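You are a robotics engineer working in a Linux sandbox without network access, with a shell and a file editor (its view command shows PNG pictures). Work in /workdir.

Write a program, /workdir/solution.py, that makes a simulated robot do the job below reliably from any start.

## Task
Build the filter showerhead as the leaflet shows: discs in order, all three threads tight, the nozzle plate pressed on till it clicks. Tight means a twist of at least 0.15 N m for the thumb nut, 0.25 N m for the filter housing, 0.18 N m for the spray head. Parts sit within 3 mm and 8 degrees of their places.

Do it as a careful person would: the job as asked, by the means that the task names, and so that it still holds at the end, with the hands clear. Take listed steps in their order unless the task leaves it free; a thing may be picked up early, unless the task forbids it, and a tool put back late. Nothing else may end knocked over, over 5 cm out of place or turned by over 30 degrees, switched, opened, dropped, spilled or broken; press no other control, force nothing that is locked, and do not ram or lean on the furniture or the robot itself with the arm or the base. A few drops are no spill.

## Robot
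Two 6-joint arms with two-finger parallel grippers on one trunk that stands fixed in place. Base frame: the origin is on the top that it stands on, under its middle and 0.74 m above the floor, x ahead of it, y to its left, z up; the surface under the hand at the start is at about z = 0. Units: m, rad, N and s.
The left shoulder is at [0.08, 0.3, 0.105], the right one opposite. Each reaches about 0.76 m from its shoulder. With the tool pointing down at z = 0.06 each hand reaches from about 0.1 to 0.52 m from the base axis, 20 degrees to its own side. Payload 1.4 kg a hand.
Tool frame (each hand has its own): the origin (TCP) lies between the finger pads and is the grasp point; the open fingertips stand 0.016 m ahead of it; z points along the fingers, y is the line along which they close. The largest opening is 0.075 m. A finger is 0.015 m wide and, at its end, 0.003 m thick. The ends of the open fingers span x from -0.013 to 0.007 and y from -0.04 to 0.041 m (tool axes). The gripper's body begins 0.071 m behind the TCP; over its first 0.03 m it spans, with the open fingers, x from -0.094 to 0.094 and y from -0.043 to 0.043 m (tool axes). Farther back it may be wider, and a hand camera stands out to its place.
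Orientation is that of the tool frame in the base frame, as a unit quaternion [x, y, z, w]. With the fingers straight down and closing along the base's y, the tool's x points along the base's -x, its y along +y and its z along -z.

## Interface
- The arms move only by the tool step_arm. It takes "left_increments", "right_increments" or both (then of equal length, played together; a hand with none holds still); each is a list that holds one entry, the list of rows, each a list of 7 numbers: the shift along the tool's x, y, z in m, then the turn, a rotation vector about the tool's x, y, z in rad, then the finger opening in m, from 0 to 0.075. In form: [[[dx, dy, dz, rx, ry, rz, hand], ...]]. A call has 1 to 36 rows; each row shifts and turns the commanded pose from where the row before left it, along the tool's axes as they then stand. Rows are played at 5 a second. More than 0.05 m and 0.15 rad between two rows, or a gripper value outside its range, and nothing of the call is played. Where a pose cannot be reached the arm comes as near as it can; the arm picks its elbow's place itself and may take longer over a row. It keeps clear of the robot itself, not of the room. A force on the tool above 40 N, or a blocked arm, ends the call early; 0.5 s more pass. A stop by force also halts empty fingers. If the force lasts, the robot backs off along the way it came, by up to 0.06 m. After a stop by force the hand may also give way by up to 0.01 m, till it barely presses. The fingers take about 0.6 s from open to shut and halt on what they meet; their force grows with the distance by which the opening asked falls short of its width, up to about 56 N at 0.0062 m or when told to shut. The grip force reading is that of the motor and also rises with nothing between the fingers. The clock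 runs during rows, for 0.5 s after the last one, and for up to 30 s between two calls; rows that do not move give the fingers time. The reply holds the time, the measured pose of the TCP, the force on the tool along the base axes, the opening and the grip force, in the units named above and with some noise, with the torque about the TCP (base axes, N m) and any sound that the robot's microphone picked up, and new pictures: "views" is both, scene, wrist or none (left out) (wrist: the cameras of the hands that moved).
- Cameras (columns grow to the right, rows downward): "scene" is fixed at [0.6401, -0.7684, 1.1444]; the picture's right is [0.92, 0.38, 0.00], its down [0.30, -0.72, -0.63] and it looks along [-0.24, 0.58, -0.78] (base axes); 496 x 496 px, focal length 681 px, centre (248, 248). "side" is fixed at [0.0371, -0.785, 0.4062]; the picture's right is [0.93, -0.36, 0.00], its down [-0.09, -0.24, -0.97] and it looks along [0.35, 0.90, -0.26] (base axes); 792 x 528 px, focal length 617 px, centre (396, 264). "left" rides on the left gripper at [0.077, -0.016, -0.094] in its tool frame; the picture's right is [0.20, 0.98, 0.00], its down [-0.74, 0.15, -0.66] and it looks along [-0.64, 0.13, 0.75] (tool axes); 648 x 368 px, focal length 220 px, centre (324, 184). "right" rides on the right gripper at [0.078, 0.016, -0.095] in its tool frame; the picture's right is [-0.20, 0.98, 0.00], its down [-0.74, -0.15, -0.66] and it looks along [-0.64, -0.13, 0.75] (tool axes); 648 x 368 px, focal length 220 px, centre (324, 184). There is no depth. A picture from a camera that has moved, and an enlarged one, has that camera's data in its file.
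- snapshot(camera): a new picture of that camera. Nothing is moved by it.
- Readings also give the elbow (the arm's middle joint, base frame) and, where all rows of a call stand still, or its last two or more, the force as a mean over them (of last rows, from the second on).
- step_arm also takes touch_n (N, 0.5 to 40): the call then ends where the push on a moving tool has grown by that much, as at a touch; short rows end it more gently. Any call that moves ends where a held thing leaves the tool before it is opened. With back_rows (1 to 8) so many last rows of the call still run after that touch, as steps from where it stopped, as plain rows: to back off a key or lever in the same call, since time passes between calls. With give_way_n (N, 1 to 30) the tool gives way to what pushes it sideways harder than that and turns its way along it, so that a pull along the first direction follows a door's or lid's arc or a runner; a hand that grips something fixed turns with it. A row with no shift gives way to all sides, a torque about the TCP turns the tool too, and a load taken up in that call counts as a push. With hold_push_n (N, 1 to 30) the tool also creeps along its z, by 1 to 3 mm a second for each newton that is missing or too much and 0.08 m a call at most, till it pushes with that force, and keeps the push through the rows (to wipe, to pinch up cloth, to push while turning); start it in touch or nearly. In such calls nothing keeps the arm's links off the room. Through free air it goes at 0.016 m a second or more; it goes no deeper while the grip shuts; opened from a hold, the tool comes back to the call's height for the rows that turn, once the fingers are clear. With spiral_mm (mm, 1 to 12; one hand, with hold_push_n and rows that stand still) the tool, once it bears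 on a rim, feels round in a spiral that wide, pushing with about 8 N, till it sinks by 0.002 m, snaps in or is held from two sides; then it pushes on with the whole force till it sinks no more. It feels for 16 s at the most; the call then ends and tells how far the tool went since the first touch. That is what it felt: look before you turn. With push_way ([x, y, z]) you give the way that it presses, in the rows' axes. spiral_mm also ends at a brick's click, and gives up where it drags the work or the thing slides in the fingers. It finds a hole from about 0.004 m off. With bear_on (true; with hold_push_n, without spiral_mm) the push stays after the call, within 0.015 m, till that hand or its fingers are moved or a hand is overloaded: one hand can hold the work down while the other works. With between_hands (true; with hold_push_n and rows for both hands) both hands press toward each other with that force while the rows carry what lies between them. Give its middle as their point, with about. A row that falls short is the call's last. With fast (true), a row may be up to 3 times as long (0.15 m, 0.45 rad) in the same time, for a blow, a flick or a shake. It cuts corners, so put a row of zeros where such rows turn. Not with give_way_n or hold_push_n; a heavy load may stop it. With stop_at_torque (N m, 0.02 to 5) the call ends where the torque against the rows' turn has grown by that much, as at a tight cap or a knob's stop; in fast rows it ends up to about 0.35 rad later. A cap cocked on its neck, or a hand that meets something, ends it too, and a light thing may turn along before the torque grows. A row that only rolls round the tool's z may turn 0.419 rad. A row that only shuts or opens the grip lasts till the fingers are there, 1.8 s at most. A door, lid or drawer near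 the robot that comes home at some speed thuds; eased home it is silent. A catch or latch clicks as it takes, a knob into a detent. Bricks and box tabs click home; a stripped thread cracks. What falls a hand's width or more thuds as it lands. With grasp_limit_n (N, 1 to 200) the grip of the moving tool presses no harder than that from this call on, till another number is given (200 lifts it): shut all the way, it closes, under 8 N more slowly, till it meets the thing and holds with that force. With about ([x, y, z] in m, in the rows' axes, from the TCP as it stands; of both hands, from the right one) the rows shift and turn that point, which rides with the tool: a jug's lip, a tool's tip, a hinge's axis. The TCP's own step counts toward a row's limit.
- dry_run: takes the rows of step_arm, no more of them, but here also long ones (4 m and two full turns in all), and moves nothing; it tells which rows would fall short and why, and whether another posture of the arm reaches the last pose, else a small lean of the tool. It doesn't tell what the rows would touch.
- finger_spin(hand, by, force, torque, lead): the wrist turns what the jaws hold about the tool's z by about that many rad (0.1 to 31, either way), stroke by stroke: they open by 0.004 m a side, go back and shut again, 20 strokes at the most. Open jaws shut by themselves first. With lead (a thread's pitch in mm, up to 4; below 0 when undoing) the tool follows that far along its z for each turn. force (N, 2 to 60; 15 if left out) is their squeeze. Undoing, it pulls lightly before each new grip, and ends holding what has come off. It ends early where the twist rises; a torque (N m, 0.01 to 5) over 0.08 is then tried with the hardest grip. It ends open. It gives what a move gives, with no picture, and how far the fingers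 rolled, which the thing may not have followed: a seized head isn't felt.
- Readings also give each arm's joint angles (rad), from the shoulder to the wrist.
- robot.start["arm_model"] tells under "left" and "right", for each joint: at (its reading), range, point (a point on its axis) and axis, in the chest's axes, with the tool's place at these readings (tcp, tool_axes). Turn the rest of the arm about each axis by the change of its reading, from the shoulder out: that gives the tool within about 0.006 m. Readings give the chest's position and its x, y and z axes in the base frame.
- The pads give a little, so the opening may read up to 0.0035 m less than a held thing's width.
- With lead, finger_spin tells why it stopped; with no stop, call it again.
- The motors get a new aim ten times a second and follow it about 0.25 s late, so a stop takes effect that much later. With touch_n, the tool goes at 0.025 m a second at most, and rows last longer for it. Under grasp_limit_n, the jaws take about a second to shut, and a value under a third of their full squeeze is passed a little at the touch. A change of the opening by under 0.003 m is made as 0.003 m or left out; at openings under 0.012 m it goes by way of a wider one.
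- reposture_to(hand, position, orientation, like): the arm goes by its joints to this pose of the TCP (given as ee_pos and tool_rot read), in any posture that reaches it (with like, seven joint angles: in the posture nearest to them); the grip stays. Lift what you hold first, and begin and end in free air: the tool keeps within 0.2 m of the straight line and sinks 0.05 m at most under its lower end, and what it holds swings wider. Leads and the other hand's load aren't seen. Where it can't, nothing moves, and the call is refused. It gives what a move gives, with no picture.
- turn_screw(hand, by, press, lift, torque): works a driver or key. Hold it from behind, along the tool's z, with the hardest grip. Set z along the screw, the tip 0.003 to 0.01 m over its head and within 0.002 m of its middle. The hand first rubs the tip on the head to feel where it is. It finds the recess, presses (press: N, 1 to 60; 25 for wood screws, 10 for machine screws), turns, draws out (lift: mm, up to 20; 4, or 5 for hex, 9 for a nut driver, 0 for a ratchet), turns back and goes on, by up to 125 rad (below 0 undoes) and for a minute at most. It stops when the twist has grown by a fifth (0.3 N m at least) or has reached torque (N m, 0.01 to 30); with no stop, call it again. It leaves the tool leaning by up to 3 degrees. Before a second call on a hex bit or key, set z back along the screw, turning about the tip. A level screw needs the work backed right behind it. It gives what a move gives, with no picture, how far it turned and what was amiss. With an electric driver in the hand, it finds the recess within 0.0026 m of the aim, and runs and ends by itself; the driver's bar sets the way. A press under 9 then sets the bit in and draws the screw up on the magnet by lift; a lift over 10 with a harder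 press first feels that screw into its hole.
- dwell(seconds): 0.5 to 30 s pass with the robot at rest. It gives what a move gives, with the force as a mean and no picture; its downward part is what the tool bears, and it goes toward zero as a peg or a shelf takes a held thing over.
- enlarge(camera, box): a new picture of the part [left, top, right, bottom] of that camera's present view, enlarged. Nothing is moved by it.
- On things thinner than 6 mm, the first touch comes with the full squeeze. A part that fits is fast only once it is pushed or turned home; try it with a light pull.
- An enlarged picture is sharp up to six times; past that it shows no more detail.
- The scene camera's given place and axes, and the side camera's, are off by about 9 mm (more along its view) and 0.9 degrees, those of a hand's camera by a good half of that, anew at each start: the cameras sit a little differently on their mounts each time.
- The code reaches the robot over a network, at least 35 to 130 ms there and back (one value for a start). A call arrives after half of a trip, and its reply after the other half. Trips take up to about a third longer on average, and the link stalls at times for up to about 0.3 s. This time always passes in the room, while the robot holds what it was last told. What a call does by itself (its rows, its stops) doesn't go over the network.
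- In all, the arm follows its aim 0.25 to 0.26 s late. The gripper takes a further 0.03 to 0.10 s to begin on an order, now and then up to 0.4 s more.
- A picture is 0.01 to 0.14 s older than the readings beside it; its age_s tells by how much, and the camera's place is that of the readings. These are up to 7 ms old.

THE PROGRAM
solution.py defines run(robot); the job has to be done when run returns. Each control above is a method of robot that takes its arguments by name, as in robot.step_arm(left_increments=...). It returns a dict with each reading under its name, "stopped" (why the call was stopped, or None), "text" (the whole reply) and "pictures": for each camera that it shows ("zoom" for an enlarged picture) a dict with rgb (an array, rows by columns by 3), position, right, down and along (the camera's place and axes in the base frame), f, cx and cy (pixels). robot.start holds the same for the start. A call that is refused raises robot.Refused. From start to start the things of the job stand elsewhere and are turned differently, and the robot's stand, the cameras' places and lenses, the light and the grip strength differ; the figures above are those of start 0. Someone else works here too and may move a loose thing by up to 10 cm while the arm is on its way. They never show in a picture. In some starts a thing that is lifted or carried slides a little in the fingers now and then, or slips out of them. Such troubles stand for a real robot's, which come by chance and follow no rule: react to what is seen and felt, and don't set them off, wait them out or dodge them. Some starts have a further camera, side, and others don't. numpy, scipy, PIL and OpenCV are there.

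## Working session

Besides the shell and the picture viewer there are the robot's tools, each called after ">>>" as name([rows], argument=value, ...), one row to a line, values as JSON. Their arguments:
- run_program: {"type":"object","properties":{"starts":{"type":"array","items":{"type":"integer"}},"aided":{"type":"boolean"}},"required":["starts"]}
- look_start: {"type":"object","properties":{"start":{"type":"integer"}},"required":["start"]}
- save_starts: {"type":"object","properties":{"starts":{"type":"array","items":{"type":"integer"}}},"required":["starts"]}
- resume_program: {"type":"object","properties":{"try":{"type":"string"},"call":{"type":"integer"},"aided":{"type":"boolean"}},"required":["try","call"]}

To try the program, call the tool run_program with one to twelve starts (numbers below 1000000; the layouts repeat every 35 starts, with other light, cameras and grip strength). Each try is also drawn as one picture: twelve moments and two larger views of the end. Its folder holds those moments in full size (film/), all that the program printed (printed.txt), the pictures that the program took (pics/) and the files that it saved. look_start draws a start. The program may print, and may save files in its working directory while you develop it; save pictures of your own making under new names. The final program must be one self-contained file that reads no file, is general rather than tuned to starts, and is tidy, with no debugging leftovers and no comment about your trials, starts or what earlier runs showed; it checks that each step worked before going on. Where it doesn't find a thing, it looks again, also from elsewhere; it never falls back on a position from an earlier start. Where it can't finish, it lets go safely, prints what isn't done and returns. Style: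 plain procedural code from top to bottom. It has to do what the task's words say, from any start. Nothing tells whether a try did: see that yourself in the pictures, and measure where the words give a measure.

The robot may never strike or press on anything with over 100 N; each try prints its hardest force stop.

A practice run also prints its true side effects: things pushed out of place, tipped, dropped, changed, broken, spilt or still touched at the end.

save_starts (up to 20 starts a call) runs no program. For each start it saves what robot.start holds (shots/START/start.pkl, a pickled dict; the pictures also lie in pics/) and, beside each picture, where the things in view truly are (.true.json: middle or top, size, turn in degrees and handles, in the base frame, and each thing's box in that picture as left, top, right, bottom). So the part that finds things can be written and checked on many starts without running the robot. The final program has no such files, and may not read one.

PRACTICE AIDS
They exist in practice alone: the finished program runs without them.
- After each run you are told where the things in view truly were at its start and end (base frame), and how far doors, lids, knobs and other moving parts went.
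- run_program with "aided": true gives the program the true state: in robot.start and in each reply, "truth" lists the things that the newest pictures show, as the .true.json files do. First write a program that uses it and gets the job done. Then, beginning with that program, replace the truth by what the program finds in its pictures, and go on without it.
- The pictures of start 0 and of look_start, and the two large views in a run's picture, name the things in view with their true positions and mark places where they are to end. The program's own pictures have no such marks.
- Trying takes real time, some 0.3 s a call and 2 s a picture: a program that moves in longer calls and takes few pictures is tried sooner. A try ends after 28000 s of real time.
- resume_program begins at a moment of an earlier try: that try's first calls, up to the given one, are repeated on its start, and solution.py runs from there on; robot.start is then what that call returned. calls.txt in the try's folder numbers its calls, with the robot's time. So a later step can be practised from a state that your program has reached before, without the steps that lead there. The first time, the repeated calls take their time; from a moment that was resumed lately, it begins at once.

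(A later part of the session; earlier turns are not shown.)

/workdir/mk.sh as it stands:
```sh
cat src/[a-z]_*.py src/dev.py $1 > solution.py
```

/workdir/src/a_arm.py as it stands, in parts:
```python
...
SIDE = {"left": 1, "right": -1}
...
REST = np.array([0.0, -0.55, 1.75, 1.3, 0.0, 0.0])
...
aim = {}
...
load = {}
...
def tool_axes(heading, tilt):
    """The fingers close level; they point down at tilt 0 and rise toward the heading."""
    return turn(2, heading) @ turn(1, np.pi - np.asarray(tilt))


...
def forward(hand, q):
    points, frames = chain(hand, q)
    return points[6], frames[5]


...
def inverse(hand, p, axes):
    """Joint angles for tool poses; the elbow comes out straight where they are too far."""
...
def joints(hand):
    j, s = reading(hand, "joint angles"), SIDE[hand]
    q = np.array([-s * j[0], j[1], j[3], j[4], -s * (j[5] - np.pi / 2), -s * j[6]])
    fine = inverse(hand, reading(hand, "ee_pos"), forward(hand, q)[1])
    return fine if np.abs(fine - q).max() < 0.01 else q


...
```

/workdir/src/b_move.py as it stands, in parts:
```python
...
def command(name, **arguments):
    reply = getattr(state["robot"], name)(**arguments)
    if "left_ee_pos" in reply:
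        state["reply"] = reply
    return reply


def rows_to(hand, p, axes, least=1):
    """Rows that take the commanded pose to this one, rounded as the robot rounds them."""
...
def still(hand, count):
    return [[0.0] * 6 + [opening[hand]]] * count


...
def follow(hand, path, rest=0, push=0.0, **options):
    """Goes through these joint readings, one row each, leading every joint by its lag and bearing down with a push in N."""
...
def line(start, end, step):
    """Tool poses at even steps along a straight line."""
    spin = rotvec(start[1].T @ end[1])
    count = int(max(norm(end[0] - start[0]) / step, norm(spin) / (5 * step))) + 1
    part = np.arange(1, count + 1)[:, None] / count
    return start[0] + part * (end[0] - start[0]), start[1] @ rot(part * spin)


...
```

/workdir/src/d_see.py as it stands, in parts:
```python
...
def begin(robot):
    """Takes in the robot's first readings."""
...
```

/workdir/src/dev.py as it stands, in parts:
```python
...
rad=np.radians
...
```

```bash
cd /workdir && cat src/k_fit.py src/dev.py x1.py e25.py sub.py tr.py
```

```text
# ---------------------------------------------------------------- putting a part on the tower

def watch_tower(hand, height, heading):
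    """Sets the other hand's camera to see the tower from the side; gives the hands that see it."""
    other = OTHER[hand]
    swing = (heading - bearing(other, tower_at(0))) % np.pi - np.pi / 2
    return [hand, other] if look_at(other, tower_at(height), 0.7, 0.25, swing, 0, [post(tower_at(0), 0.085, 0.4)]) else [hand]


def seen_on_tower(thing, hands, reach):
    """A part at the tower as the hands' cameras show it, measured from the tower itself; None if they do not show it."""
    weights, offsets = [], []
    for hand in hands:
        view = close_up(hand, thing["p"] - 0.005 * UP, 0.045)
        tower, part = dict(things["stand"], play=(0.003, 0.0005, 0.01)), dict(thing, play=(reach / 2000, reach / 2000, 0.1))
        sure = refine([tower], [view], (6, 3, 1.5, 0.7))[0], refine([part], [view], (reach, 3, 1.5, 0.7))[0]
        askew = tower["p"] + thing["p"][2] * tower["axis"] - tower_at(thing["p"][2]), tower["axis"] - UP
        trace("tower", view, [tower, part], f"{hand} {sure[0]:.2f} {sure[1]:.2f} {np.round(askew[0] * 1000, 1)} {np.round((part['p'] - askew[0] - tower_at(0)) * 1000, 1)} {np.round(np.degrees(part['axis'] - askew[1])[:2], 1)}")
        if min(sure) > 0.2:
            side = unit(np.cross(UP, thing["p"] - view["p"]))
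            weights.append(np.outer(side, side) + 0.03 * np.eye(3))
            offsets.append(weights[-1] @ (np.array([part["p"], part["axis"]]) - askew).T)
    if not weights:
        return None
    p, axis = np.linalg.solve(sum(weights), sum(offsets)).T
    return dict(thing, p=p, axis=unit(axis))


def align(hand, hands, height):
    """Brings the held part upright over the tower, with its foot at this height."""
    for reach in (10, 4, 4, 4, 4):
        part = seen_on_tower(in_hand(hand), hands, reach)
        if part is None:
            raise Trouble(f"the {held['name']} is not seen in the fingers")
        keep_in_hand(hand, part)
        print("  off", np.round((part["p"] - tower_at(height)) * 1000, 1), np.round(np.degrees(part["axis"][:2]), 1))
        settle(hand, *carry_pose(hand, tower_at(height)), 0.0004)
        if norm((part["p"] - tower_at(height))[:2]) < 0.001 and norm(part["axis"][:2]) < 0.035:
            return


def bring(hand, name, tilt, heading):
    """Carries the held part to just over its place; gives the hands that see it there."""
    height = PARTS[name]["entry"] + 0.007
    p, axes = carry_pose(hand, tower_at(height), tool_axes(heading, tilt))
    travel(hand, joints_for(hand, p + max(0.015, 0.19 - height) * UP, axes))
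    glide(hand, p + 0.002 * UP, axes, 0.006)
    settle(hand, p, axes, 0.001, 4)
    hands = watch_tower(hand, height, heading)
    align(hand, hands, height)
    return hands


def back_off(hand):
    p, axes = pose(hand)
    glide(hand, p - 0.06 * unit(axes[:, 2] * [1, 1, 0]) + 0.02 * UP, axes)


def build_on(name, height):
    """Counts a part to the tower."""
    shape = KINDS[name][1] + [0, height, 0]
    note(dict(things[name], p=tower_at(height), axis=UP))
    things["stand"]["shape"] = np.vstack([things["stand"]["shape"], [0, shape[0, 1], 0], shape, [0, shape[-1, 1], 0]])


# ---- development only
import pickle, time, os
np.set_printoptions(precision=4,suppress=True,linewidth=200)
rad=np.radians
LOG=[]
_command=command
def command(name,**kw):
    r=_command(name,**kw); state['n']=state.get('n',0)+1
    LOG.append((state['n'],name,kw,{k:v for k,v in r.items() if k not in('pictures','truth')}))
    if r.get('stopped'): print('STOP',state['n'],r['stopped'])
    for l in r["text"].split("\n") if name!="dry_run" and not r.get("stopped") else []:
        if 'sound' in l or 'heard' in l or 'reach' in l or 'commanded' in l: print('  TEXT',state['n'],l[:250])
    for t in r.get('truth',[]) or []: state.setdefault('truth',{})[t['name']]=t
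    return r
def dev_init(robot):
    state.update(robot=robot,reply=robot.start)
    for h in SIDE:
        errors[h]=USUAL.copy(); aim[h]=(reading(h,'ee_pos'),Rotation.from_quat(reading(h,'tool_rot')).as_matrix()); opening[h]=WIDE; load[h]=()
def checkpoint(tag):
    for h in SIDE: state['tips',h]=({k:x for k,x in state['tips',h][0].items() if k in('hand','q','gap','f','c')},state['tips',h][1])
    state['reply']={k:v for k,v in state['reply'].items() if k!='pictures'}; pickle.dump(({k:v for k,v in state.items() if k not in('robot',)},errors,aim,opening,load,things,held),open(f'ck_{tag}.pkl','wb')); print('checkpoint',tag,'call',state['n'],'t',state['reply']['t'])
def restore(robot,path):
    s,*rest=pickle.load(open('/workdir/runs/'+path,'rb')); state.update(s,robot=robot)
    for a,b in zip((errors,aim,opening,load,things,held),rest): a.update(b)
    if 'reply' not in s: command('dwell',seconds=0.5)
def status(h):
    e=inverse(h,*aim[h])-joints(h)
    return f"n{state['n']} p {np.round(pose(h)[0]*1000,1)} e {np.round(e*1000).astype(int)} F {reading(h,'ft_force')} M {reading(h,'moment')} w {width(h)} g {reading(h,'grasp_force')}"
def keep(tag,v):
    os.makedirs('views',exist_ok=True); pickle.dump(dict({k:x for k,x in v.items() if k in('hand','other','q','gap','f','c','rgb','p','R')},truth=state.get('truth')),open(f'views/{state["n"]:04d}_{tag}.pkl','wb')); return v
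TN={'first mesh':'mesh','second mesh':'mesh','housing':'filter housing','seal':'housing seal','washer':'rubber','copper disc':'copper','clay disc':'clay','zeolite disc':'zeo','carbon disc':'carb','calcium disc':'calc'}
def brief(): print(' '.join(f"{n[:4]}:{t.get('sure',0)*100:.0f}{np.round(middle_of(t)*1000).astype(int)}".replace('  ',' ') for n,t in things.items()))
def trace(tag,view,objs,text):
    print(' ',tag,text)
    os.makedirs('views',exist_ok=True)
    pickle.dump(dict({k:x for k,x in view.items() if k in('hand','other','q','gap','f','c','rgb','p','R')},objs=objs,text=text,errors=dict(errors)),open(f'views/{state["n"]:04d}_{tag}.pkl','wb'))
def truth(name,h=None):
    r=command('step_arm',left_increments=[still('left',1)],views='both')
    for t in r.get('truth',[]):
        if t['name'].startswith(TN.get(name,name)):
            print('  TRUE',name,np.round(np.array(t['centre'])*1000).astype(int),'tilt',t['tilt'],'yaw',t['yaw'],'size',t['size'])
def savelog(): pickle.dump(LOG,open('log.pkl','wb'))
def fresh():
    for n in things:
        if n=='stand': things[n]['shape']=KINDS[n][1]
        elif KINDS[n][1] is not None: things[n]['shape']=KINDS[n][1]
    note(things['board'])
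    for n in PARTS:
        if norm((things[n]['p']-things['stand']['p'])[:2])<0.005: build_on(n,things[n]['p'][2])
def fetch(name):
    for _ in range(3):
        uses=uses_at_tower(name); cost,hand,tilt,heading=choose_grasp(things[name],uses)
        if cost>0.6:
            t=time.process_time(); c,h,tl,hd,laid=choose_shift(things[name],uses); print('shift',cost,c,h,np.degrees([tl,hd]),middle_of(laid),laid['axis'],time.process_time()-t)
            if take(name,h,tl,hd): lay_down(h,laid,tl); truth(name); travel(h,REST)
            continue
        print(name,hand,round(cost,2),np.degrees([tilt,heading]).round(),'n',state['n'],'t',state['reply']['t'])
        if take(name,hand,tilt,heading): return hand,tilt
        old=middle_of(things[name]); V=[]
        for sw in (-0.6,0.6):
            if look_at(hand,old,0.2,0.3,sw): V.append(snapshot(hand))
        t,sure=spot(name,V,old,0.13); print(' refound',sure,t['p']); note(t)
    raise Trouble(name)
def finish(name,hand,hands,seat):
    let_go(hand); back_off(hand)
    t=seen_on_tower(dict(things[name],p=tower_at(seat),axis=UP),hands,8); truth(name)
    build_on(name,seat)
    for h in hands[::-1]: travel(h,REST)
    checkpoint(name.replace(' ','_'))
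def simple(name,drop=-0.001):
    hand,tilt=fetch(name); hands=bring(hand,name,tilt,best_at_tower(hand,name,tilt)[1])
    seat=PARTS[name]['seat']
    if name=='seal':
        settle(hand,*carry_pose(hand,tower_at(0.076)),0.0005); seen_on_tower(in_hand(hand),hands,4)
    glide(hand,*carry_pose(hand,tower_at(seat+drop)),0.004,rest=1); print('  down',status(hand),np.round((in_hand(hand)['p']-tower_at(seat))*1000,1))
    if name=='seal': seen_on_tower(in_hand(hand),hands,4)
    finish(name,hand,hands,seat)
def arc(hand,name,tilt,height):
    h=bearing(hand,tower_at(0))+np.radians(np.arange(120,-121,-6))
    p,axes=hold_pose(name,tower_at(height),UP,h,tilt)
    ok=np.isfinite(awkwardness(hand,p[:,None],axes[:,None],around_tower(name),gap_for(name)))&(slack(joints_for(hand,p,axes))>0.08)
    runs=np.split(np.arange(len(h)),np.flatnonzero(~ok))
    best=max((r[ok[r]] for r in runs),key=len)
    return h[best]
def head(hand):
    a=pose(hand)[1]; return np.arctan2(a[1,2],a[0,2])
def twist(hand):
    q=joints(hand); J=jacobian(hand,q); tau=(inverse(hand,*aim[hand])-q)*STIFF
    w=np.linalg.solve(J,tau); return w[5]+np.cross(pose(hand)[0]-tower_at(0),w[:3])[2]
def resync(robot,n,*hands):
    state['reply']=robot.start; state['n']=n
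    for h in hands: aim[h]=forward(h,joints(h))
def twist(hand):
    return reading(hand,'moment')[2]+np.cross(pose(hand)[0]-tower_at(0),reading(hand,'ft_force'))[2]
def yaw(name):
    r=command('step_arm',left_increments=[still('left',1)],views='scene')
    return [(t['yaw'],t['centre'][2]) for t in r['truth'] if t['name'].startswith(TN.get(name,name))]
def sync(hand):
    r=command('reposture_to',hand=hand,position=reading(hand,'ee_pos').tolist(),orientation=reading(hand,'tool_rot').tolist(),like=reading(hand,'joint angles').tolist())
    return r
def strokes(hand,name,tilt,z,pitch,limit,goal,n=14,push=2):
    H=arc(hand,name,tilt,z); print('arc',np.degrees(H[[0,-1]])); hs=H[H<head(hand)]
    for k in range(n):
        ok=follow(hand,joints_for(hand,*hold_pose(name,tower_at(z),UP,hs,tilt)),push=push,stop_at_torque=limit)
        print('  turn',np.degrees(head(hand)).round(),round(twist(hand),3),status(hand),np.round(in_hand(hand)['p'][2]*1000,1),yaw(name))
        z-=pitch*(hs[0]-head(hand))/2/np.pi
        if not ok:
            h0=head(hand)
            for d in range(1,40):
                follow(hand,joints_for(hand,*hold_pose(name,tower_at(z),UP,np.array([h0-rad(1.5*d)]),tilt)),rest=2)
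                print('  ',d,np.degrees(h0-head(hand)).round(1),round(twist(hand),2),status(hand)[26:],yaw(name) if d%3==0 else '')
                if twist(hand)>goal: break
            rebase(hand); return
        follow(hand,joints(hand)[None]); fingers(hand,gap_for(name))
        follow(hand,joints_for(hand,*hold_pose(name,tower_at(z),UP,H[::-1],tilt)))
        settle(hand,*hold_pose(name,tower_at(z),UP,H[0],tilt),0.001,3)
        grip(hand,name); hs=H[1:]
def tower_shift(hand,height):
    view=close_up(hand,tower_at(height-0.015),0.045)
    tower=dict(things['stand'],play=(0.003,0.0005,0.01)); sure=refine([tower],[view],(6,3,1.5,0.7))[0]
    off=tower['p']+height*tower['axis']-tower_at(height)
    side=unit(np.cross(UP,tower_at(0)-view['p']))
    trace('shift',view,[tower],f'{sure:.2f} {np.round(off*1000,1)}')
    return off
def comb(hand,name,heading,tilt,force):
    part=PARTS[name]; inner=KINDS[name][1][0,0]; top=part['seat']+size_of(name)[1]
    axes=tool_axes(heading,tilt); opening[hand]=round(2*inner+0.001,4)
    at=lambda z,off=0: tower_at(z)+off-axes@CORNER
    travel(hand,joints_for(hand,at(max(0.19,part['entry']+0.03)),axes))
    glide(hand,at(part['entry']+0.012),axes,0.008); settle(hand,at(part['entry']+0.01),axes,0.001,3)
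    off=tower_shift(hand,part['entry'])*[1,1,0]
    settle(hand,at(part['entry']+0.006,off),axes,0.0004)
    c=lambda: np.round((pose(hand)[0]+pose(hand)[1]@CORNER-tower_at(0)-off)*1000,1)
    def pic(tag): trace('pic',close_up(hand,tower_at(part['entry']-0.003),size_of(name)[0]*1.7),[],tag+f' w{width(hand)} {c()}')
    pic('over')
    glide(hand,at(top-0.001,off),axes,0.0015,rest=2); pic('down'); print(status(hand)); truth(name)
    goal=joints_for(hand,at(top,off),axes)
    for F in force:
        follow(hand,np.linspace(joints(hand),goal,5)[1:],2,push=F); print(F,status(hand),c()); truth(name)
    pic('pushed')
    follow(hand,joints(hand)[None].repeat(3,0),push=[4,2,0]); glide(hand,at(part['entry']+0.015,off),axes,0.004); truth(name)
def run(robot):
    restore(robot,'040_start0/ck_head.pkl'); things['spray head']['p'][2]=0.183; fresh()
    name='nozzle plate'
    hand,tilt=fetch(name); truth(name)
    hands=bring(hand,name,tilt,best_at_tower(hand,name,tilt)[1])
    for z in (0.244,0.24,0.236):
        glide(hand,*carry_pose(hand,tower_at(z)),0.002,rest=2); print('  down',z,status(hand),np.round((in_hand(hand)['p']-tower_at(0))*1000,1))
    seen_on_tower(in_hand(hand),hands,4); truth(name)
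    let_go(hand); glide(hand,pose(hand)[0]+0.03*UP,pose(hand)[1]); truth(name); checkpoint('plate_on')
    t=seen_on_tower(dict(things[name],p=tower_at(0.24),axis=UP),hands,5)
    top=t['p'][2]+0.0125; axes=tool_axes(head(hand),tilt); fingers(hand,0,20)
    at=lambda z: tower_at(z)-axes@CORNER
    c=lambda: np.round((pose(hand)[0]+pose(hand)[1]@CORNER-tower_at(0))*1000,1)
    glide(hand,at(top+0.005),axes,0.005); settle(hand,at(top+0.004),axes,0.001,3); glide(hand,at(top-0.002),axes,0.002,rest=1)
    q=joints(hand); F0=0
    for F in (3,6,9,12,15,18,21,24,27,30):
        ok=follow(hand,q[None].repeat(3,0),2,push=np.linspace(F0,F,4)[1:]); F0=F; print(F,ok,status(hand),c(),[l for l in state['reply']['text'].split('\n') if not l.startswith(('left','right','t:','chest'))],yaw(name))
        if not ok: break
    trace('pic',close_up(OTHER[hand],tower_at(0.245),0.05),[],'pushed')
    if ok: follow(hand,q[None].repeat(10,0),push=np.linspace(F0,0,10))
    glide(hand,at(top+0.03),axes); t=seen_on_tower(dict(things[name],p=tower_at(0.238),axis=UP),hands,5); truth(name)
    for h in SIDE: travel(h,REST)
def sub(f,a,b,n=1):
    p='/workdir/src/'+f; s=open(p).read(); assert s.count(a)>=1,(f,a); open(p,'w').write(s.replace(a,b))
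def between(f,a,b,new):
    p='/workdir/src/'+f; s=open(p).read(); i=s.index(a); j=s.index(b,i+1) if b else len(s); open(p,'w').write(s[:i]+new+s[j:])
from off import *
run=sys.argv[1]; fake(int(glob.glob(f'runs/{run}*')[0].split('start')[1])%35 if 0 else 0)
kw=dict(a.split('=') for a in sys.argv[2:]); kw={k:(v if k=='tag' else eval(v)) for k,v in kw.items()}
traces(run,**kw)
```

```bash
cd /workdir && cat off.py; cat e26.py; ls runs/*/log.pkl; ls runs/042_start0; head -c 1500 runs/042_start0/calls.txt; sed -n 1,60p runs/042_start0/printed.txt | cut -c1-200
```

```text
import pickle,sys,numpy as np,glob
exec(''.join(open(f).read() for f in sorted(glob.glob('/workdir/src/[a-z]_*.py'))+['/workdir/src/dev.py']))
from tools import montage
class Rb: pass
def fake(start):
    r=Rb(); r.start=pickle.load(open(f'/workdir/shots/{start}/start.pkl','rb')); begin(r)
def fix(v):
    o=v.get('other',REST); v['other']=o if isinstance(o,tuple) else (o,WIDE); return v
def views(run,tag='*'): return [fix(dict(pickle.load(open(f,'rb')),name=f.split('/')[-1][:-4])) for f in sorted(glob.glob(f'/workdir/runs/{run}{"*" if len(run)==3 else ""}/views/*_{tag}.pkl'))]
def flip(im): return np.ascontiguousarray(im[::-1,::-1])
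def draw(v,X,col=(255,0,0),im=None,k=1):
    if im is None: im=cv2.resize(v['rgb'],None,fx=k,fy=k,interpolation=cv2.INTER_CUBIC)
    for u in (project(v,X)+0.5)*k-0.5:
        if abs(u).max()<5000: cv2.circle(im,tuple(np.round(u*16).astype(int)),8,col,-1,cv2.LINE_AA,4)
    return im
def gridpic(v,o,ax,r,z0,z1,s=0.0001,every=0.005):
    ax=np.array(ax,float); u=unit(np.cross(ax,v['p']-o))
    a,z=np.meshgrid(np.arange(-r,r,s),np.arange(z1,z0,-s)); m=project(v,o+a[...,None]*u+z[...,None]*ax).astype(np.float32)
    im=cv2.remap(v['rgb'],m,None,2)
    for k in range(int(np.ceil(z0/every)),int(z1/every)+1):
        i=min(im.shape[0]-1,int(round((z1-k*every)/s))); im[i,::5]=(255,0,0); cv2.putText(im,str(round(k*every*1000)),(0,i),0,0.4,(255,255,0))
    for k in range(-int(r/every),int(r/every)+1): im[::5,min(im.shape[1]-1,int(round((r+k*every)/s)))]=(255,0,0)
    return im
def bundle(V,shapefn,d0,p0,ax0=UP,sp=(0.01,0.01,1e-5),sa=1e-5,sd=0.002,reaches=(12,8,5,3,2,1.5,1.5),group=None,sv=(0.001,0.003)):
    """dims d (mm), pose, per-view perturbation"""
    d0=np.array(d0,float); n=len(d0); group=group or list(range(len(V))); G=max(group)+1
    sig=np.r_[np.ones(n)*sd*1000,sp,[sa]*3,np.tile([sv[0]]*3+[sv[1]]*3,G)]; x=np.zeros(len(sig))
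    def un(x):
        y=x*sig; W=[dict(v,p=v['p']+y[n+6+6*g:n+9+6*g],R=rot(y[n+9+6*g:n+12+6*g])@v['R']) for v,g in zip(V,group)]
        return d0+y[:n],np.array(p0)+y[n:n+3],rot(y[n+3:n+6]),W
    def sh(d): return np.array(shapefn(*d),float)*[0.001,0.001,1]
    for v in V: soft(v)
    for w in reaches:
        d,p,A,W=un(x); S=sh(d); M=[]
        for v in W:
            ax=A@ax0; P,nr=contour(v,S,p,ax); E,wt=edges(v,project(v,p+P),nr,w)
            z=P@ax; rad_=P-z[:,None]*ax; r=norm(rad_); rz=np.c_[r,z]
            a,b=S[:-1,:2],S[1:,:2]; t=np.clip(((rz[:,None]-a)*(b-a)).sum(-1)/(((b-a)**2).sum(-1)+1e-14),0,1); k=norm(a+t[...,None]*(b-a)-rz[:,None]).argmin(1)
            M.append((unit(rad_)@A,k,t[np.arange(len(k)),k],nr,E,wt))
        def f(x):
            d,p,A,W=un(x); S=sh(d); out=[]
            for v,(u,k,t,nr,E,wt) in zip(W,M):
                rz=S[k,:2]+t[:,None]*(S[k+1,:2]-S[k,:2]); X=p+(u*rz[:,:1]+rz[:,1:]*ax0)@A.T
                out.append(((project(v,X)-E)*nr).sum(1)*wt)
            return np.r_[np.concatenate(out),0.3*np.repeat(x,10)]
        r=least_squares(f,x,loss='cauchy',f_scale=max(0.6,w/4),max_nfev=15); x=r.x
    d,p,A,W=un(x); print('dims',np.round(d,2),'p',np.round(p*1000,1),'ax',np.round(A@ax0,3),'res',np.median(abs(r.fun)).round(2))
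    return d,p,A@ax0,W,[flip(draw(v,p+contour(v,sh(d),p,A@ax0)[0])) for v in W]
def top(v,c,z,r=0.07,s=0.0004):
    x,y=np.meshgrid(np.arange(-r,r,s),np.arange(r,-r,-s)); m=project(v,np.stack([x+c[0],y+c[1],0*x+z],-1)).astype(np.float32); im=cv2.remap(v['rgb'],m,None,2)
    k=int(0.01/s+.5); im[::k,::3]=255; im[::3,::k]=255
    return im
STARTS=[0,3,6,8,12,13,16,20,24,29,30,33]
WORLD=pickle.load(open('/workdir/W.pkl','rb'))
def survey_views(s,tag='wide'):
    fake(s); V=views(f'020_start{s}',tag)
    for v in V: v.setdefault('other',REST); placed(v)
    if tag=='wide':
        for h in SIDE: find_cast([v for v in V if v['hand']==h])
    return V

def rough_views(s):
    V=survey_views(s); e,off=pickle.load(open('/workdir/rough.pkl','rb'))[s]; errors.update(e)
    for h in SIDE: find_tips([v for v in V if v['hand']==h])
    for v in V: placed(v)
    return V,[dict(t,centre=np.array(t['centre'])+[*off,0]) for t in WORLD[s%35]]

def fine_views(s):
    V,T=rough_views(s); e,th=pickle.load(open(f'/workdir/fine{s}.pkl','rb')); errors.update(e)
    for v in V: placed(v)
    G=np.array([t['p'][:2] for t in th[:-1]]); TT=np.array([t['centre'][:2] for t in T]); d=G[:,None]-TT; off=np.median(d[np.arange(len(G)),norm(d).argmin(1)],0)
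    return V,[dict(t,centre=t['centre']+[*off,0]) for t in T],th
def ck(path):
    s,*rest=pickle.load(open('/workdir/runs/'+path,'rb')); state.update(s)
    for a,b in zip((errors,aim,opening,load,things,held),rest): a.update(b)
def traces(run,lo=0,hi=99999,tag='*',cols=4,scale=0.6,pick=None):
    ims=[]
    for v in views(run,tag):
        n=int(v['name'][:4])
        if not lo<=n<=hi or (pick and n not in pick): continue
        errors.update(v.get('errors',{})); im=v['rgb'].copy()
        for o,c in zip(v.get('objs',[]),[(255,0,0),(0,255,0),(255,255,0)]): draw(v,o['p']+contour(v,o['shape'],o['p'],o['axis'])[0][::2],c,im)
        im=flip(im); cv2.putText(im,v['name']+' '+v.get('text','')[:40],(4,20),0,0.6,(255,255,0),2); ims.append(im)
    montage(ims,min(cols,len(ims)),'/workdir/m.png',scale); print(len(ims))
def run(robot):
    restore(robot,'027_start0/ck_seal.pkl')
    for hand in SIDE:
      for tilt,dh in ((36,0),(42,35)):
        tilt=rad(tilt); heading=bearing(hand,tower_at(0))+rad(dh)
        axes=tool_axes(heading,tilt); p=tower_at(0.205)-axes@CORNER; opening[hand]=0.051
        travel(hand,joints_for(hand,p+0.01*UP,axes)); R=turn(2,bearing(hand,tower_at(0)))
        err=lambda g: np.round((pose(hand)[0]-g)@R*1000,1)
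        dice=np.random.RandomState(0)
        for mode in (0,1):
          for k in range(3):
            g=p+dice.randn(3)*0.002; n=state['n']
            settle(hand,g,axes,0.0004); out=[state['n']-n,err(g)]
            for d in (0.003,0.006,0.012):
                at,ax=pose(hand)
                if mode==0: glide(hand,np.r_[at[:2],g[2]-d],ax,0.0015,rest=1)
                else:
                    t=g-d*UP; t=t+((at-t)@R[:,1])*R[:,1]; glide(hand,t,ax,0.001,rest=1)
                out.append(err(g-d*UP))
            print(hand,mode,*out,status(hand).split('e ')[1][:26])
      travel(hand,REST)
runs/007_start0/log.pkl
runs/008_start0/log.pkl
runs/009_start0/log.pkl
runs/009_start13/log.pkl
runs/009_start20/log.pkl
runs/009_start8/log.pkl
runs/010_start13/log.pkl
runs/028_start0/log.pkl
runs/029_start0/log.pkl
runs/030_start0/log.pkl
runs/031_start0/log.pkl
calls.txt
film
film.png
printed.txt
solution.py
1 2.2 s step_arm
2 4.4 s step_arm
3 7.7 s step_arm
4 7.8 s snapshot
5 10.7 s step_arm
6 10.8 s snapshot
7 12.8 s step_arm
8 12.9 s snapshot
9 15.3 s step_arm
10 15.4 s snapshot
11 18.2 s step_arm
12 18.4 s snapshot
13 21.8 s step_arm
14 21.9 s snapshot
15 26.1 s step_arm
16 26.2 s snapshot
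17 30.4 s step_arm
18 30.5 s snapshot
19 35.2 s step_arm
20 38.4 s step_arm
21 38.5 s snapshot
22 41.3 s step_arm
23 41.5 s snapshot
24 43.5 s step_arm
25 43.6 s snapshot
26 46.0 s step_arm
27 46.1 s snapshot
28 49.0 s step_arm
29 49.1 s snapshot
30 52.5 s step_arm
31 52.6 s snapshot
32 56.8 s step_arm
33 57.0 s snapshot
34 61.2 s step_arm
35 61.3 s snapshot
36 65.9 s step_arm
37 100.1 s step_arm
38 100.3 s enlarge
39 100.4 s snapshot
40 104.9 s step_arm
41 105.0 s enlarge
42 105.1 s snapshot
43 109.1 s step_arm
44 109.2 s enlarge
45 109.3 s snapshot
46 114.8 s step_arm
47 122.5 s step_arm
48 122.6 s enlarge
49 122.7 s snapshot
50 126.1 s step_arm
51 126.2 s enlarge
52 126.3 s snapshot
53 129.7 s step_arm
54 129.8 s enlarge
55 129.9 s snapshot
56 133.9 s step_arm
57 137.1 s step_arm
58 137.2 s enlarge
59 139.1 s step_arm
60 140.1 s step_arm
61 141.1 s step_arm
62 142.2 s step_arm
63 142.3 s enlarge
64 144.3 s step_arm
65 145.3 s step_arm
66 147.3 s step_arm
67 148.5 s step_arm
68 150.5 s step_arm
69 155.6 s step_arm
70 159.8 s step_arm
71 160.8 s step_arm
72 163.9 s step_arm
73 164.0 s enlarge
74 164.3 s enlarge
75 165.7 s step_arm
76 166.7 s step_arm
77 167.7 s step_arm
78 168.8 s step_armleft 0 10 [0.2 0.  6. ] [ 1.8  0.4 -3.4] [ 1.7  0.4 -1. ] [ 3.   0.5 -2.8] [ -4 -16  11  -6   1   0] 
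left 0 3 [ 0.3 -0.1 -0.4] [ 1.5 -0.4 -2.2] [ 2.1 -0.4 -2.2] [ 2.5 -0.5 -3.1] [ -1 -12   4  -5  -2   1] 
left 0 10 [ 0.1  0.8 -0. ] [ 0.6  0.8 -3.1] [ 1.2  0.8 -1.7] [ 2.3  0.6 -1.7] [  0 -22  27 -19   6   1] 
left 1 10 [0.7 0.7 0. ] [ 1.5  0.6 -5.2] [0.4 1.  4.7] [ 1.3  1.  -3.5] [ -1 -21  17 -12   4   1] 
left 1 7 [ 0.2 -0.3  1.3] [ 1.2  0.4 -3.2] [ 1.6  0.7 -2.4] [ 0.6  0.4 -2.9] [ -3 -12   4  -4  -4   5] 
left 1 5 [0.2 0.3 0.7] [ 1.5  0.6 -3.4] [ 1.9  0.4 -2.3] [ 1.9  1.1 -3.5] [ -3 -22  19 -11   0   4] 
left 0 10 [-0.   0.2  0.9] [ 1.2  0.1 -3.1] [ 2.2  0.2 -2.7] [ 3.3  0.4 -4. ] [ -1 -16   8  -6  -4   6] 
left 0 7 [-0.1 -0.1 -0.1] [ 0.2  0.2 -1.2] [ 0.4  0.4 -3.7] [ 0.5 -0.2 -2.7] [  1 -14   9 -10   5   1] 
left 0 10 [1.2 0.4 1.5] [ 2.1  0.8 -2.2] [ 2.6  0.5 -1.8] [ 3.3  0.5 -1.5] [  0 -18  20 -15   5   0] 
left 1 7 [0.2 0.4 0.3] [ 0.7  0.1 -2.9] [ 0.7  0.  -2.3] [ 1.3 -0.5 -3.8] [ -1 -15   5  -3   1  -1] 
left 1 9 [ 0.3  0.6 -0.5] [ 0.7  0.5 -3.6] [-1.2  0.4 -4.4] [2.6 0.3 3. ] [0 6 1 2 6 2] F [ 1.2 -1. 
left 1 6 [-0.2  0.1 -0.8] [ 1.1 -0.3  0.3] [ 0.9 -1.1 -3.3] [ 1.6 -1.4 -1.3] [ -2 -14  12  -5  -2  -2] 
right 0 6 [ 0.3 -0.  -0.5] [0.3 0.5 1.2] [-0.4  1.1 -2.2] [-0.6  0.8 -1.1] [ 1 -8  5 -6  5  0] F [1.5
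right 0 6 [0.  0.2 1. ] [ 0.6  0.7 -1. ] [ 1.4  0.9 -1. ] [ 2.1  0.7 -0.7] [ -1 -11   9  -6   2   2] 
right 0 5 [-0.1 -0.   0.1] [-0.1  0.7 -3. ] [-0.   0.4 -0.1] [ 0.3  0.3 -1.6] [  1 -11   7  -6  -1   2] 
right 1 5 [-0.1 -0.4 -0.4] [-0.3 -0.2  1.7] [-0.3  0.  -1.5] [ 0.1  0.6 -0.5] [ 1 -9  8 -7 -5  0] F [1.6
right 1 6 [-0.   0.  -0.7] [ 0.2  0.8 -1. ] [ 0.6  1.1 -1.8] [ 0.7  1.1 -1.8] [  2 -12   7  -5   4   0] 
right 1 3 [ 0.  -0.1 -0.9] [-0.2  0.1 -1.5] [-0.  -0.2 -0.9] [-0.4  0.1 -0.9] [ 2 -7  4 -5  0  0] F [0.2
right 0 1 [-0.3  0.  -0.6] [ 0.3 -0.3 -0.6] [ 0.9  0.6 -0.3] [ 0.8  0.5 -0.9] [-3 -9  8 -8 -6 -6] F [1.1
right 0 9 [ 0.3 -0.4 -1.1] [0.  0.1 1.3] [-0.  -0.2  0.3] [ 0.4 -0.1 -0.7] [  4 -13  14 -12   4  -3] 
right 0 3 [-0.1  0.1  1.1] [ 0.3 -0.1 -2.9] [ 0.9 -0.2 -0.2] [ 0.8  0.2 -1.8] [ -3 -13  10 -12  -5  -5] 
right 1 7 [ 0.4  0.1 -0.1] [ 0.9 -0.2 -0.4] [ 0.5 -0.2 -1.3] [ 0.1 -0.1 -1.1] [ -1 -13  12 -12   0  -1] 
right 1 7 [-0.2 -0.   0.2] [-0.7 -0.1 -0.2] [-0.8  0.1 -0.7] [ 0.2  0.5 -1.8] [ 2 -7  0  0  3  3] F [0.6
right 1 10 [-0.3  0.8  0.1] [0.3 1.  1.9] [-0.2  1.3 -1.7] [ 0.1  1.5 -2.6] [ 2 -8 -2  1 -4  0] F [1.2
```

```bash
cd /workdir && cat > e27.py <<'E'
def both(Q,least=1,rest=0):
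    R={h:[r for q in Q[h] for r in rows_to(h,*forward(h,q),least)]+still(h,rest) for h in SIDE}
    command('step_arm',left_increments=[R['left']],right_increments=[R['right']])
def run(robot):
    begin(robot); D=[]
    for h in SIDE: follow(h,np.linspace(joints(h),REST,9)[1:])
    Q0={}
    for h in SIDE:
        axes=tool_axes(-0.5*SIDE[h],rad(38)); Q0[h]=inverse(h,np.array([0.42,0.12*SIDE[h],0.215]),axes)
        follow(h,np.linspace(joints(h),Q0[h],20)[1:],2)
    sg=np.array([1,-1,1,-1,1,1])
    s=np.r_[np.arange(0,40,3),np.arange(40,-40,-3),np.arange(-40,40,3)]/1000
    for x in s:
        both({h:[Q0[h]+sg*x] for h in SIDE})
        D.append([(inverse(h,*aim[h])-Q0[h],joints(h)-Q0[h]) for h in SIDE])
    E=[]
    cur=s[-1]
    for goal,n in ((0.02,8),(0.0,8),(-0.02,8),(-0.04,8),(-0.02,8),(0,8),(0.02,8),(0.04,8),(0.02,2),(0.0,2),(-0.02,2),(-0.04,2),(-0.02,2),(0,2),(0.02,2),(0.04,2)):
        both({h:[Q0[h]+sg*x for x in np.linspace(cur,goal,n+1)[1:]] for h in SIDE}); cur=goal
        a=[(inverse(h,*aim[h])-Q0[h],joints(h)-Q0[h]) for h in SIDE]
        command('dwell',seconds=1)
        E.append([a,[(inverse(h,*aim[h])-Q0[h],joints(h)-Q0[h]) for h in SIDE]])
    pickle.dump((np.array(D),np.array(E),Q0),open('hyst.pkl','wb'))
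E
sh mk.sh "e27.py"
```

```text
(no output)
```

>>> run_program(starts=[0,36,72], aided=true)

```text
start 0: the program ran to its end; ended at 122 s after 104 calls; force stops 0; side effects: none; picture: runs/043_start0/film.png
truly, at the start (base frame, m): housing seal middle [0.332, -0.222, 0.019], turned -85.0 degrees; mesh screen middle [0.548, -0.107, 0.004], turned 136.0 degrees; copper filter disc middle [0.422, 0.104, 0.007], turned -140.0 degrees; calcium filter disc middle [0.309, 0.22, 0.007], turned 124.0 degrees; carbon filter disc middle [0.504, 0.269, 0.007], turned 155.0 degrees; clay filter disc middle [0.542, 0.103, 0.007], turned 165.0 degrees; zeolite filter disc middle [0.411, 0.199, 0.007], turned 30.0 degrees; mesh screen middle [0.247, 0.054, 0.004], turned -2.0 degrees; flow limiter middle [0.33, -0.131, 0.01], turned 85.0 degrees; rubber washer middle [0.34, -0.28, 0.02], turned -90.0 degrees; thumb nut middle [0.33, 0.102, 0.007], turned -65.0 degrees; filter housing middle [0.605, -0.172, 0.029], turned 79.0 degrees; spray head middle [0.299, -0.025, 0.031], turned 76.0 degrees; nozzle plate middle [0.427, -0.155, 0.007], turned -76.0 degrees; leaflet middle [0.715, 0.176, 0.133], turned -90.0 degrees
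truly, at the end (base frame, m): housing seal middle [0.332, -0.222, 0.019], turned -85.0 degrees; mesh screen middle [0.548, -0.107, 0.004], turned 136.0 degrees; copper filter disc middle [0.422, 0.104, 0.007], turned -140.0 degrees; calcium filter disc middle [0.309, 0.22, 0.007], turned 124.0 degrees; carbon filter disc middle [0.504, 0.269, 0.007], turned 155.0 degrees; clay filter disc middle [0.542, 0.103, 0.007], turned 165.0 degrees; zeolite filter disc middle [0.411, 0.199, 0.007], turned 30.0 degrees; mesh screen middle [0.247, 0.054, 0.004], turned -2.0 degrees; flow limiter middle [0.33, -0.131, 0.01], turned 85.0 degrees; rubber washer middle [0.34, -0.28, 0.02], turned -90.0 degrees; filter housing middle [0.605, -0.172, 0.029], turned 79.0 degrees; spray head middle [0.299, -0.025, 0.031], turned 76.0 degrees; nozzle plate middle [0.427, -0.155, 0.007], turned -76.0 degrees; leaflet middle [0.715, 0.176, 0.133], turned -90.0 degrees

start 36: the program ran to its end; ended at 121 s after 104 calls; force stops 0; side effects: none; picture: runs/043_start36/film.png
truly, at the start (base frame, m): housing seal middle [0.24, -0.215, 0.02], turned -90.0 degrees; mesh screen middle [0.389, 0.05, 0.004], turned -146.0 degrees; copper filter disc middle [0.333, 0.194, 0.007], turned 17.0 degrees; calcium filter disc middle [0.428, 0.343, 0.007], turned 17.0 degrees; carbon filter disc middle [0.412, 0.167, 0.007], turned -112.0 degrees; clay filter disc middle [0.108, 0.07, 0.007], turned -76.0 degrees; zeolite filter disc middle [0.227, 0.227, 0.007], turned 176.0 degrees; mesh screen middle [0.449, -0.111, 0.004], turned 86.0 degrees; flow limiter middle [0.319, -0.216, 0.01], turned 46.0 degrees; rubber washer middle [0.24, -0.28, 0.02], turned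 -90.0 degrees; thumb nut middle [0.397, 0.246, 0.007], turned -84.0 degrees; filter housing middle [0.462, -0.464, 0.029], turned -77.0 degrees; spray head middle [0.443, -0.269, 0.031], turned 107.0 degrees; nozzle plate middle [0.15, -0.078, 0.007], turned -151.0 degrees; leaflet middle [0.589, 0.225, 0.133], turned -91.0 degrees; masking tape middle [0.63, -0.61, 0.013], turned -95.0 degrees
truly, at the end (base frame, m): housing seal middle [0.24, -0.215, 0.02], turned -90.0 degrees; mesh screen middle [0.389, 0.05, 0.004], turned -146.0 degrees; copper filter disc middle [0.333, 0.194, 0.007], turned 17.0 degrees; calcium filter disc middle [0.428, 0.343, 0.007], turned 17.0 degrees; carbon filter disc middle [0.412, 0.167, 0.007], turned -112.0 degrees; clay filter disc middle [0.108, 0.07, 0.007], turned -76.0 degrees; zeolite filter disc middle [0.227, 0.227, 0.007], turned 176.0 degrees; mesh screen middle [0.449, -0.111, 0.004], turned 86.0 degrees; flow limiter middle [0.319, -0.216, 0.01], turned 46.0 degrees; thumb nut middle [0.397, 0.246, 0.007], turned -84.0 degrees; filter housing middle [0.462, -0.464, 0.029], turned -77.0 degrees; spray head middle [0.443, -0.269, 0.031], turned 107.0 degrees; nozzle plate middle [0.15, -0.078, 0.007], turned -151.0 degrees; leaflet middle [0.589, 0.225, 0.133], turned -91.0 degrees

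start 72: the program ran to its end; ended at 123 s after 104 calls; force stops 0; side effects: none; picture: runs/043_start72/film.png
truly, at the start (base frame, m): housing seal middle [0.34, -0.215, 0.02], turned -90.0 degrees; mesh screen middle [0.306, 0.05, 0.004], turned -8.0 degrees; copper filter disc middle [0.174, 0.219, 0.007], turned 117.0 degrees; calcium filter disc middle [0.514, -0.141, 0.007], turned -2.0 degrees; carbon filter disc middle [0.393, 0.057, 0.007], turned -52.0 degrees; clay filter disc middle [0.225, 0.084, 0.007], turned -126.0 degrees; zeolite filter disc middle [0.443, 0.291, 0.007], turned -33.0 degrees; mesh screen middle [0.505, -0.015, 0.004], turned 82.0 degrees; flow limiter middle [0.457, -0.177, 0.01], turned 42.0 degrees; rubber washer middle [0.34, -0.28, 0.02], turned -90.0 degrees; thumb nut middle [0.44, 0.129, 0.007], turned -9.0 degrees; filter housing middle [0.554, -0.393, 0.029], turned -13.0 degrees; spray head middle [0.293, -0.123, 0.031], turned -63.0 degrees; nozzle plate middle [0.334, -0.477, 0.007], turned -164.0 degrees; leaflet middle [0.672, 0.128, 0.133], turned -90.0 degrees
truly, at the end (base frame, m): housing seal middle [0.34, -0.215, 0.02], turned -90.0 degrees; mesh screen middle [0.306, 0.05, 0.004], turned -8.0 degrees; copper filter disc middle [0.174, 0.219, 0.007], turned 117.0 degrees; calcium filter disc middle [0.514, -0.141, 0.007], turned -2.0 degrees; carbon filter disc middle [0.393, 0.057, 0.007], turned -52.0 degrees; clay filter disc middle [0.225, 0.084, 0.007], turned -126.0 degrees; zeolite filter disc middle [0.443, 0.291, 0.007], turned -33.0 degrees; mesh screen middle [0.505, -0.015, 0.004], turned 82.0 degrees; flow limiter middle [0.457, -0.177, 0.01], turned 42.0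 degrees; rubber washer middle [0.34, -0.28, 0.02], turned -90.0 degrees; thumb nut middle [0.44, 0.129, 0.007], turned -9.0 degrees; filter housing middle [0.554, -0.393, 0.029], turned -13.0 degrees; spray head middle [0.293, -0.123, 0.031], turned -63.0 degrees; nozzle plate middle [0.334, -0.477, 0.007], turned -164.0 degrees; leaflet middle [0.672, 0.128, 0.133], turned -90.0 degrees
```

```bash
cd /workdir && cat > a10.py <<'E'
import pickle,numpy as np,cv2
np.set_printoptions(linewidth=200,suppress=True)
im=np.full((6*150,6*260,3),255,np.uint8)
for si,s in enumerate((0,36,72)):
    D,E,Q0=pickle.load(open(f'runs/043_start{s}/hyst.pkl','rb'))
    for h in range(2):
        for j in range(6):
            c,q=D[:,h,0,j]*1000,D[:,h,1,j]*1000; e=c-q
            x0,y0=j*260,(si*2+h)*150
            for v in (-20,-10,0,10,20): cv2.line(im,(x0,int(y0+75-v*2.8)),(x0+250,int(y0+75-v*2.8)),(200,200,200) if v else (0,0,0))
            P=np.c_[x0+np.arange(len(e))*3.6,y0+75-e*2.8].astype(np.int32); cv2.polylines(im,[P],False,(255,0,0))
        if si<2:
            e=(E[:,0,h,0]-E[:,0,h,1])*1000; e2=(E[:,1,h,0]-E[:,1,h,1])*1000
            print(s,h)
            for j in (1,2,3): print('  j',j,np.round(e[:,j]).astype(int),'creep',np.round(abs(e2-e)[:,j].max(),1))
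cv2.imwrite('m.png',im)
E
python3 a10.py
```

```text
0 0
  j 1 [  6   9  12   5 -16 -13 -16 -17   4   4   4   7 -11 -17 -19 -12] creep 1.8
  j 2 [-11 -11 -12  -5  15  10  14  12  -6  -5  -4 -10   8  12  21   9] creep 2.6
  j 3 [  7  11  11   7 -10  -8 -11 -11   3   4   5  11  -3 -10 -16 -12] creep 2.7
0 1
  j 1 [  8  13  12   6 -13 -13 -14 -15   5  18   9  10 -12 -11 -15 -17] creep 0.8
  j 2 [-13 -16 -13  -9   8  10  11  13 -10 -24 -10 -11  14   7  12  16] creep 0.6
  j 3 [  7  14  10   6  -6 -14  -8 -17   4  18   7  10 -11 -10 -13 -20] creep 0.4
36 0
  j 1 [  4   3   5  11  -8 -15 -18 -14   4   2  10   8 -11 -11 -16 -17] creep 1.4
  j 2 [ -9  -6  -6 -10  11  13  17  13  -5   2 -12  -9   7   9  17  16] creep 0.9
  j 3 [  5   2   4  10  -8 -12 -15 -13   2  -2  11   9  -4 -12 -17 -13] creep 1.4
36 1
  j 1 [  4  18  13  10 -10 -10 -17 -16   6  14  15  11  -8  -9 -18 -18] creep 1.2
  j 2 [-13 -25 -16  -9   9   3  11  11 -14 -14 -22 -12   8   3  13  15] creep 1.8
  j 3 [  7  18  12   6  -7  -5 -12 -11  11   6  17   7  -9  -8 -15 -15] creep 1.6
```

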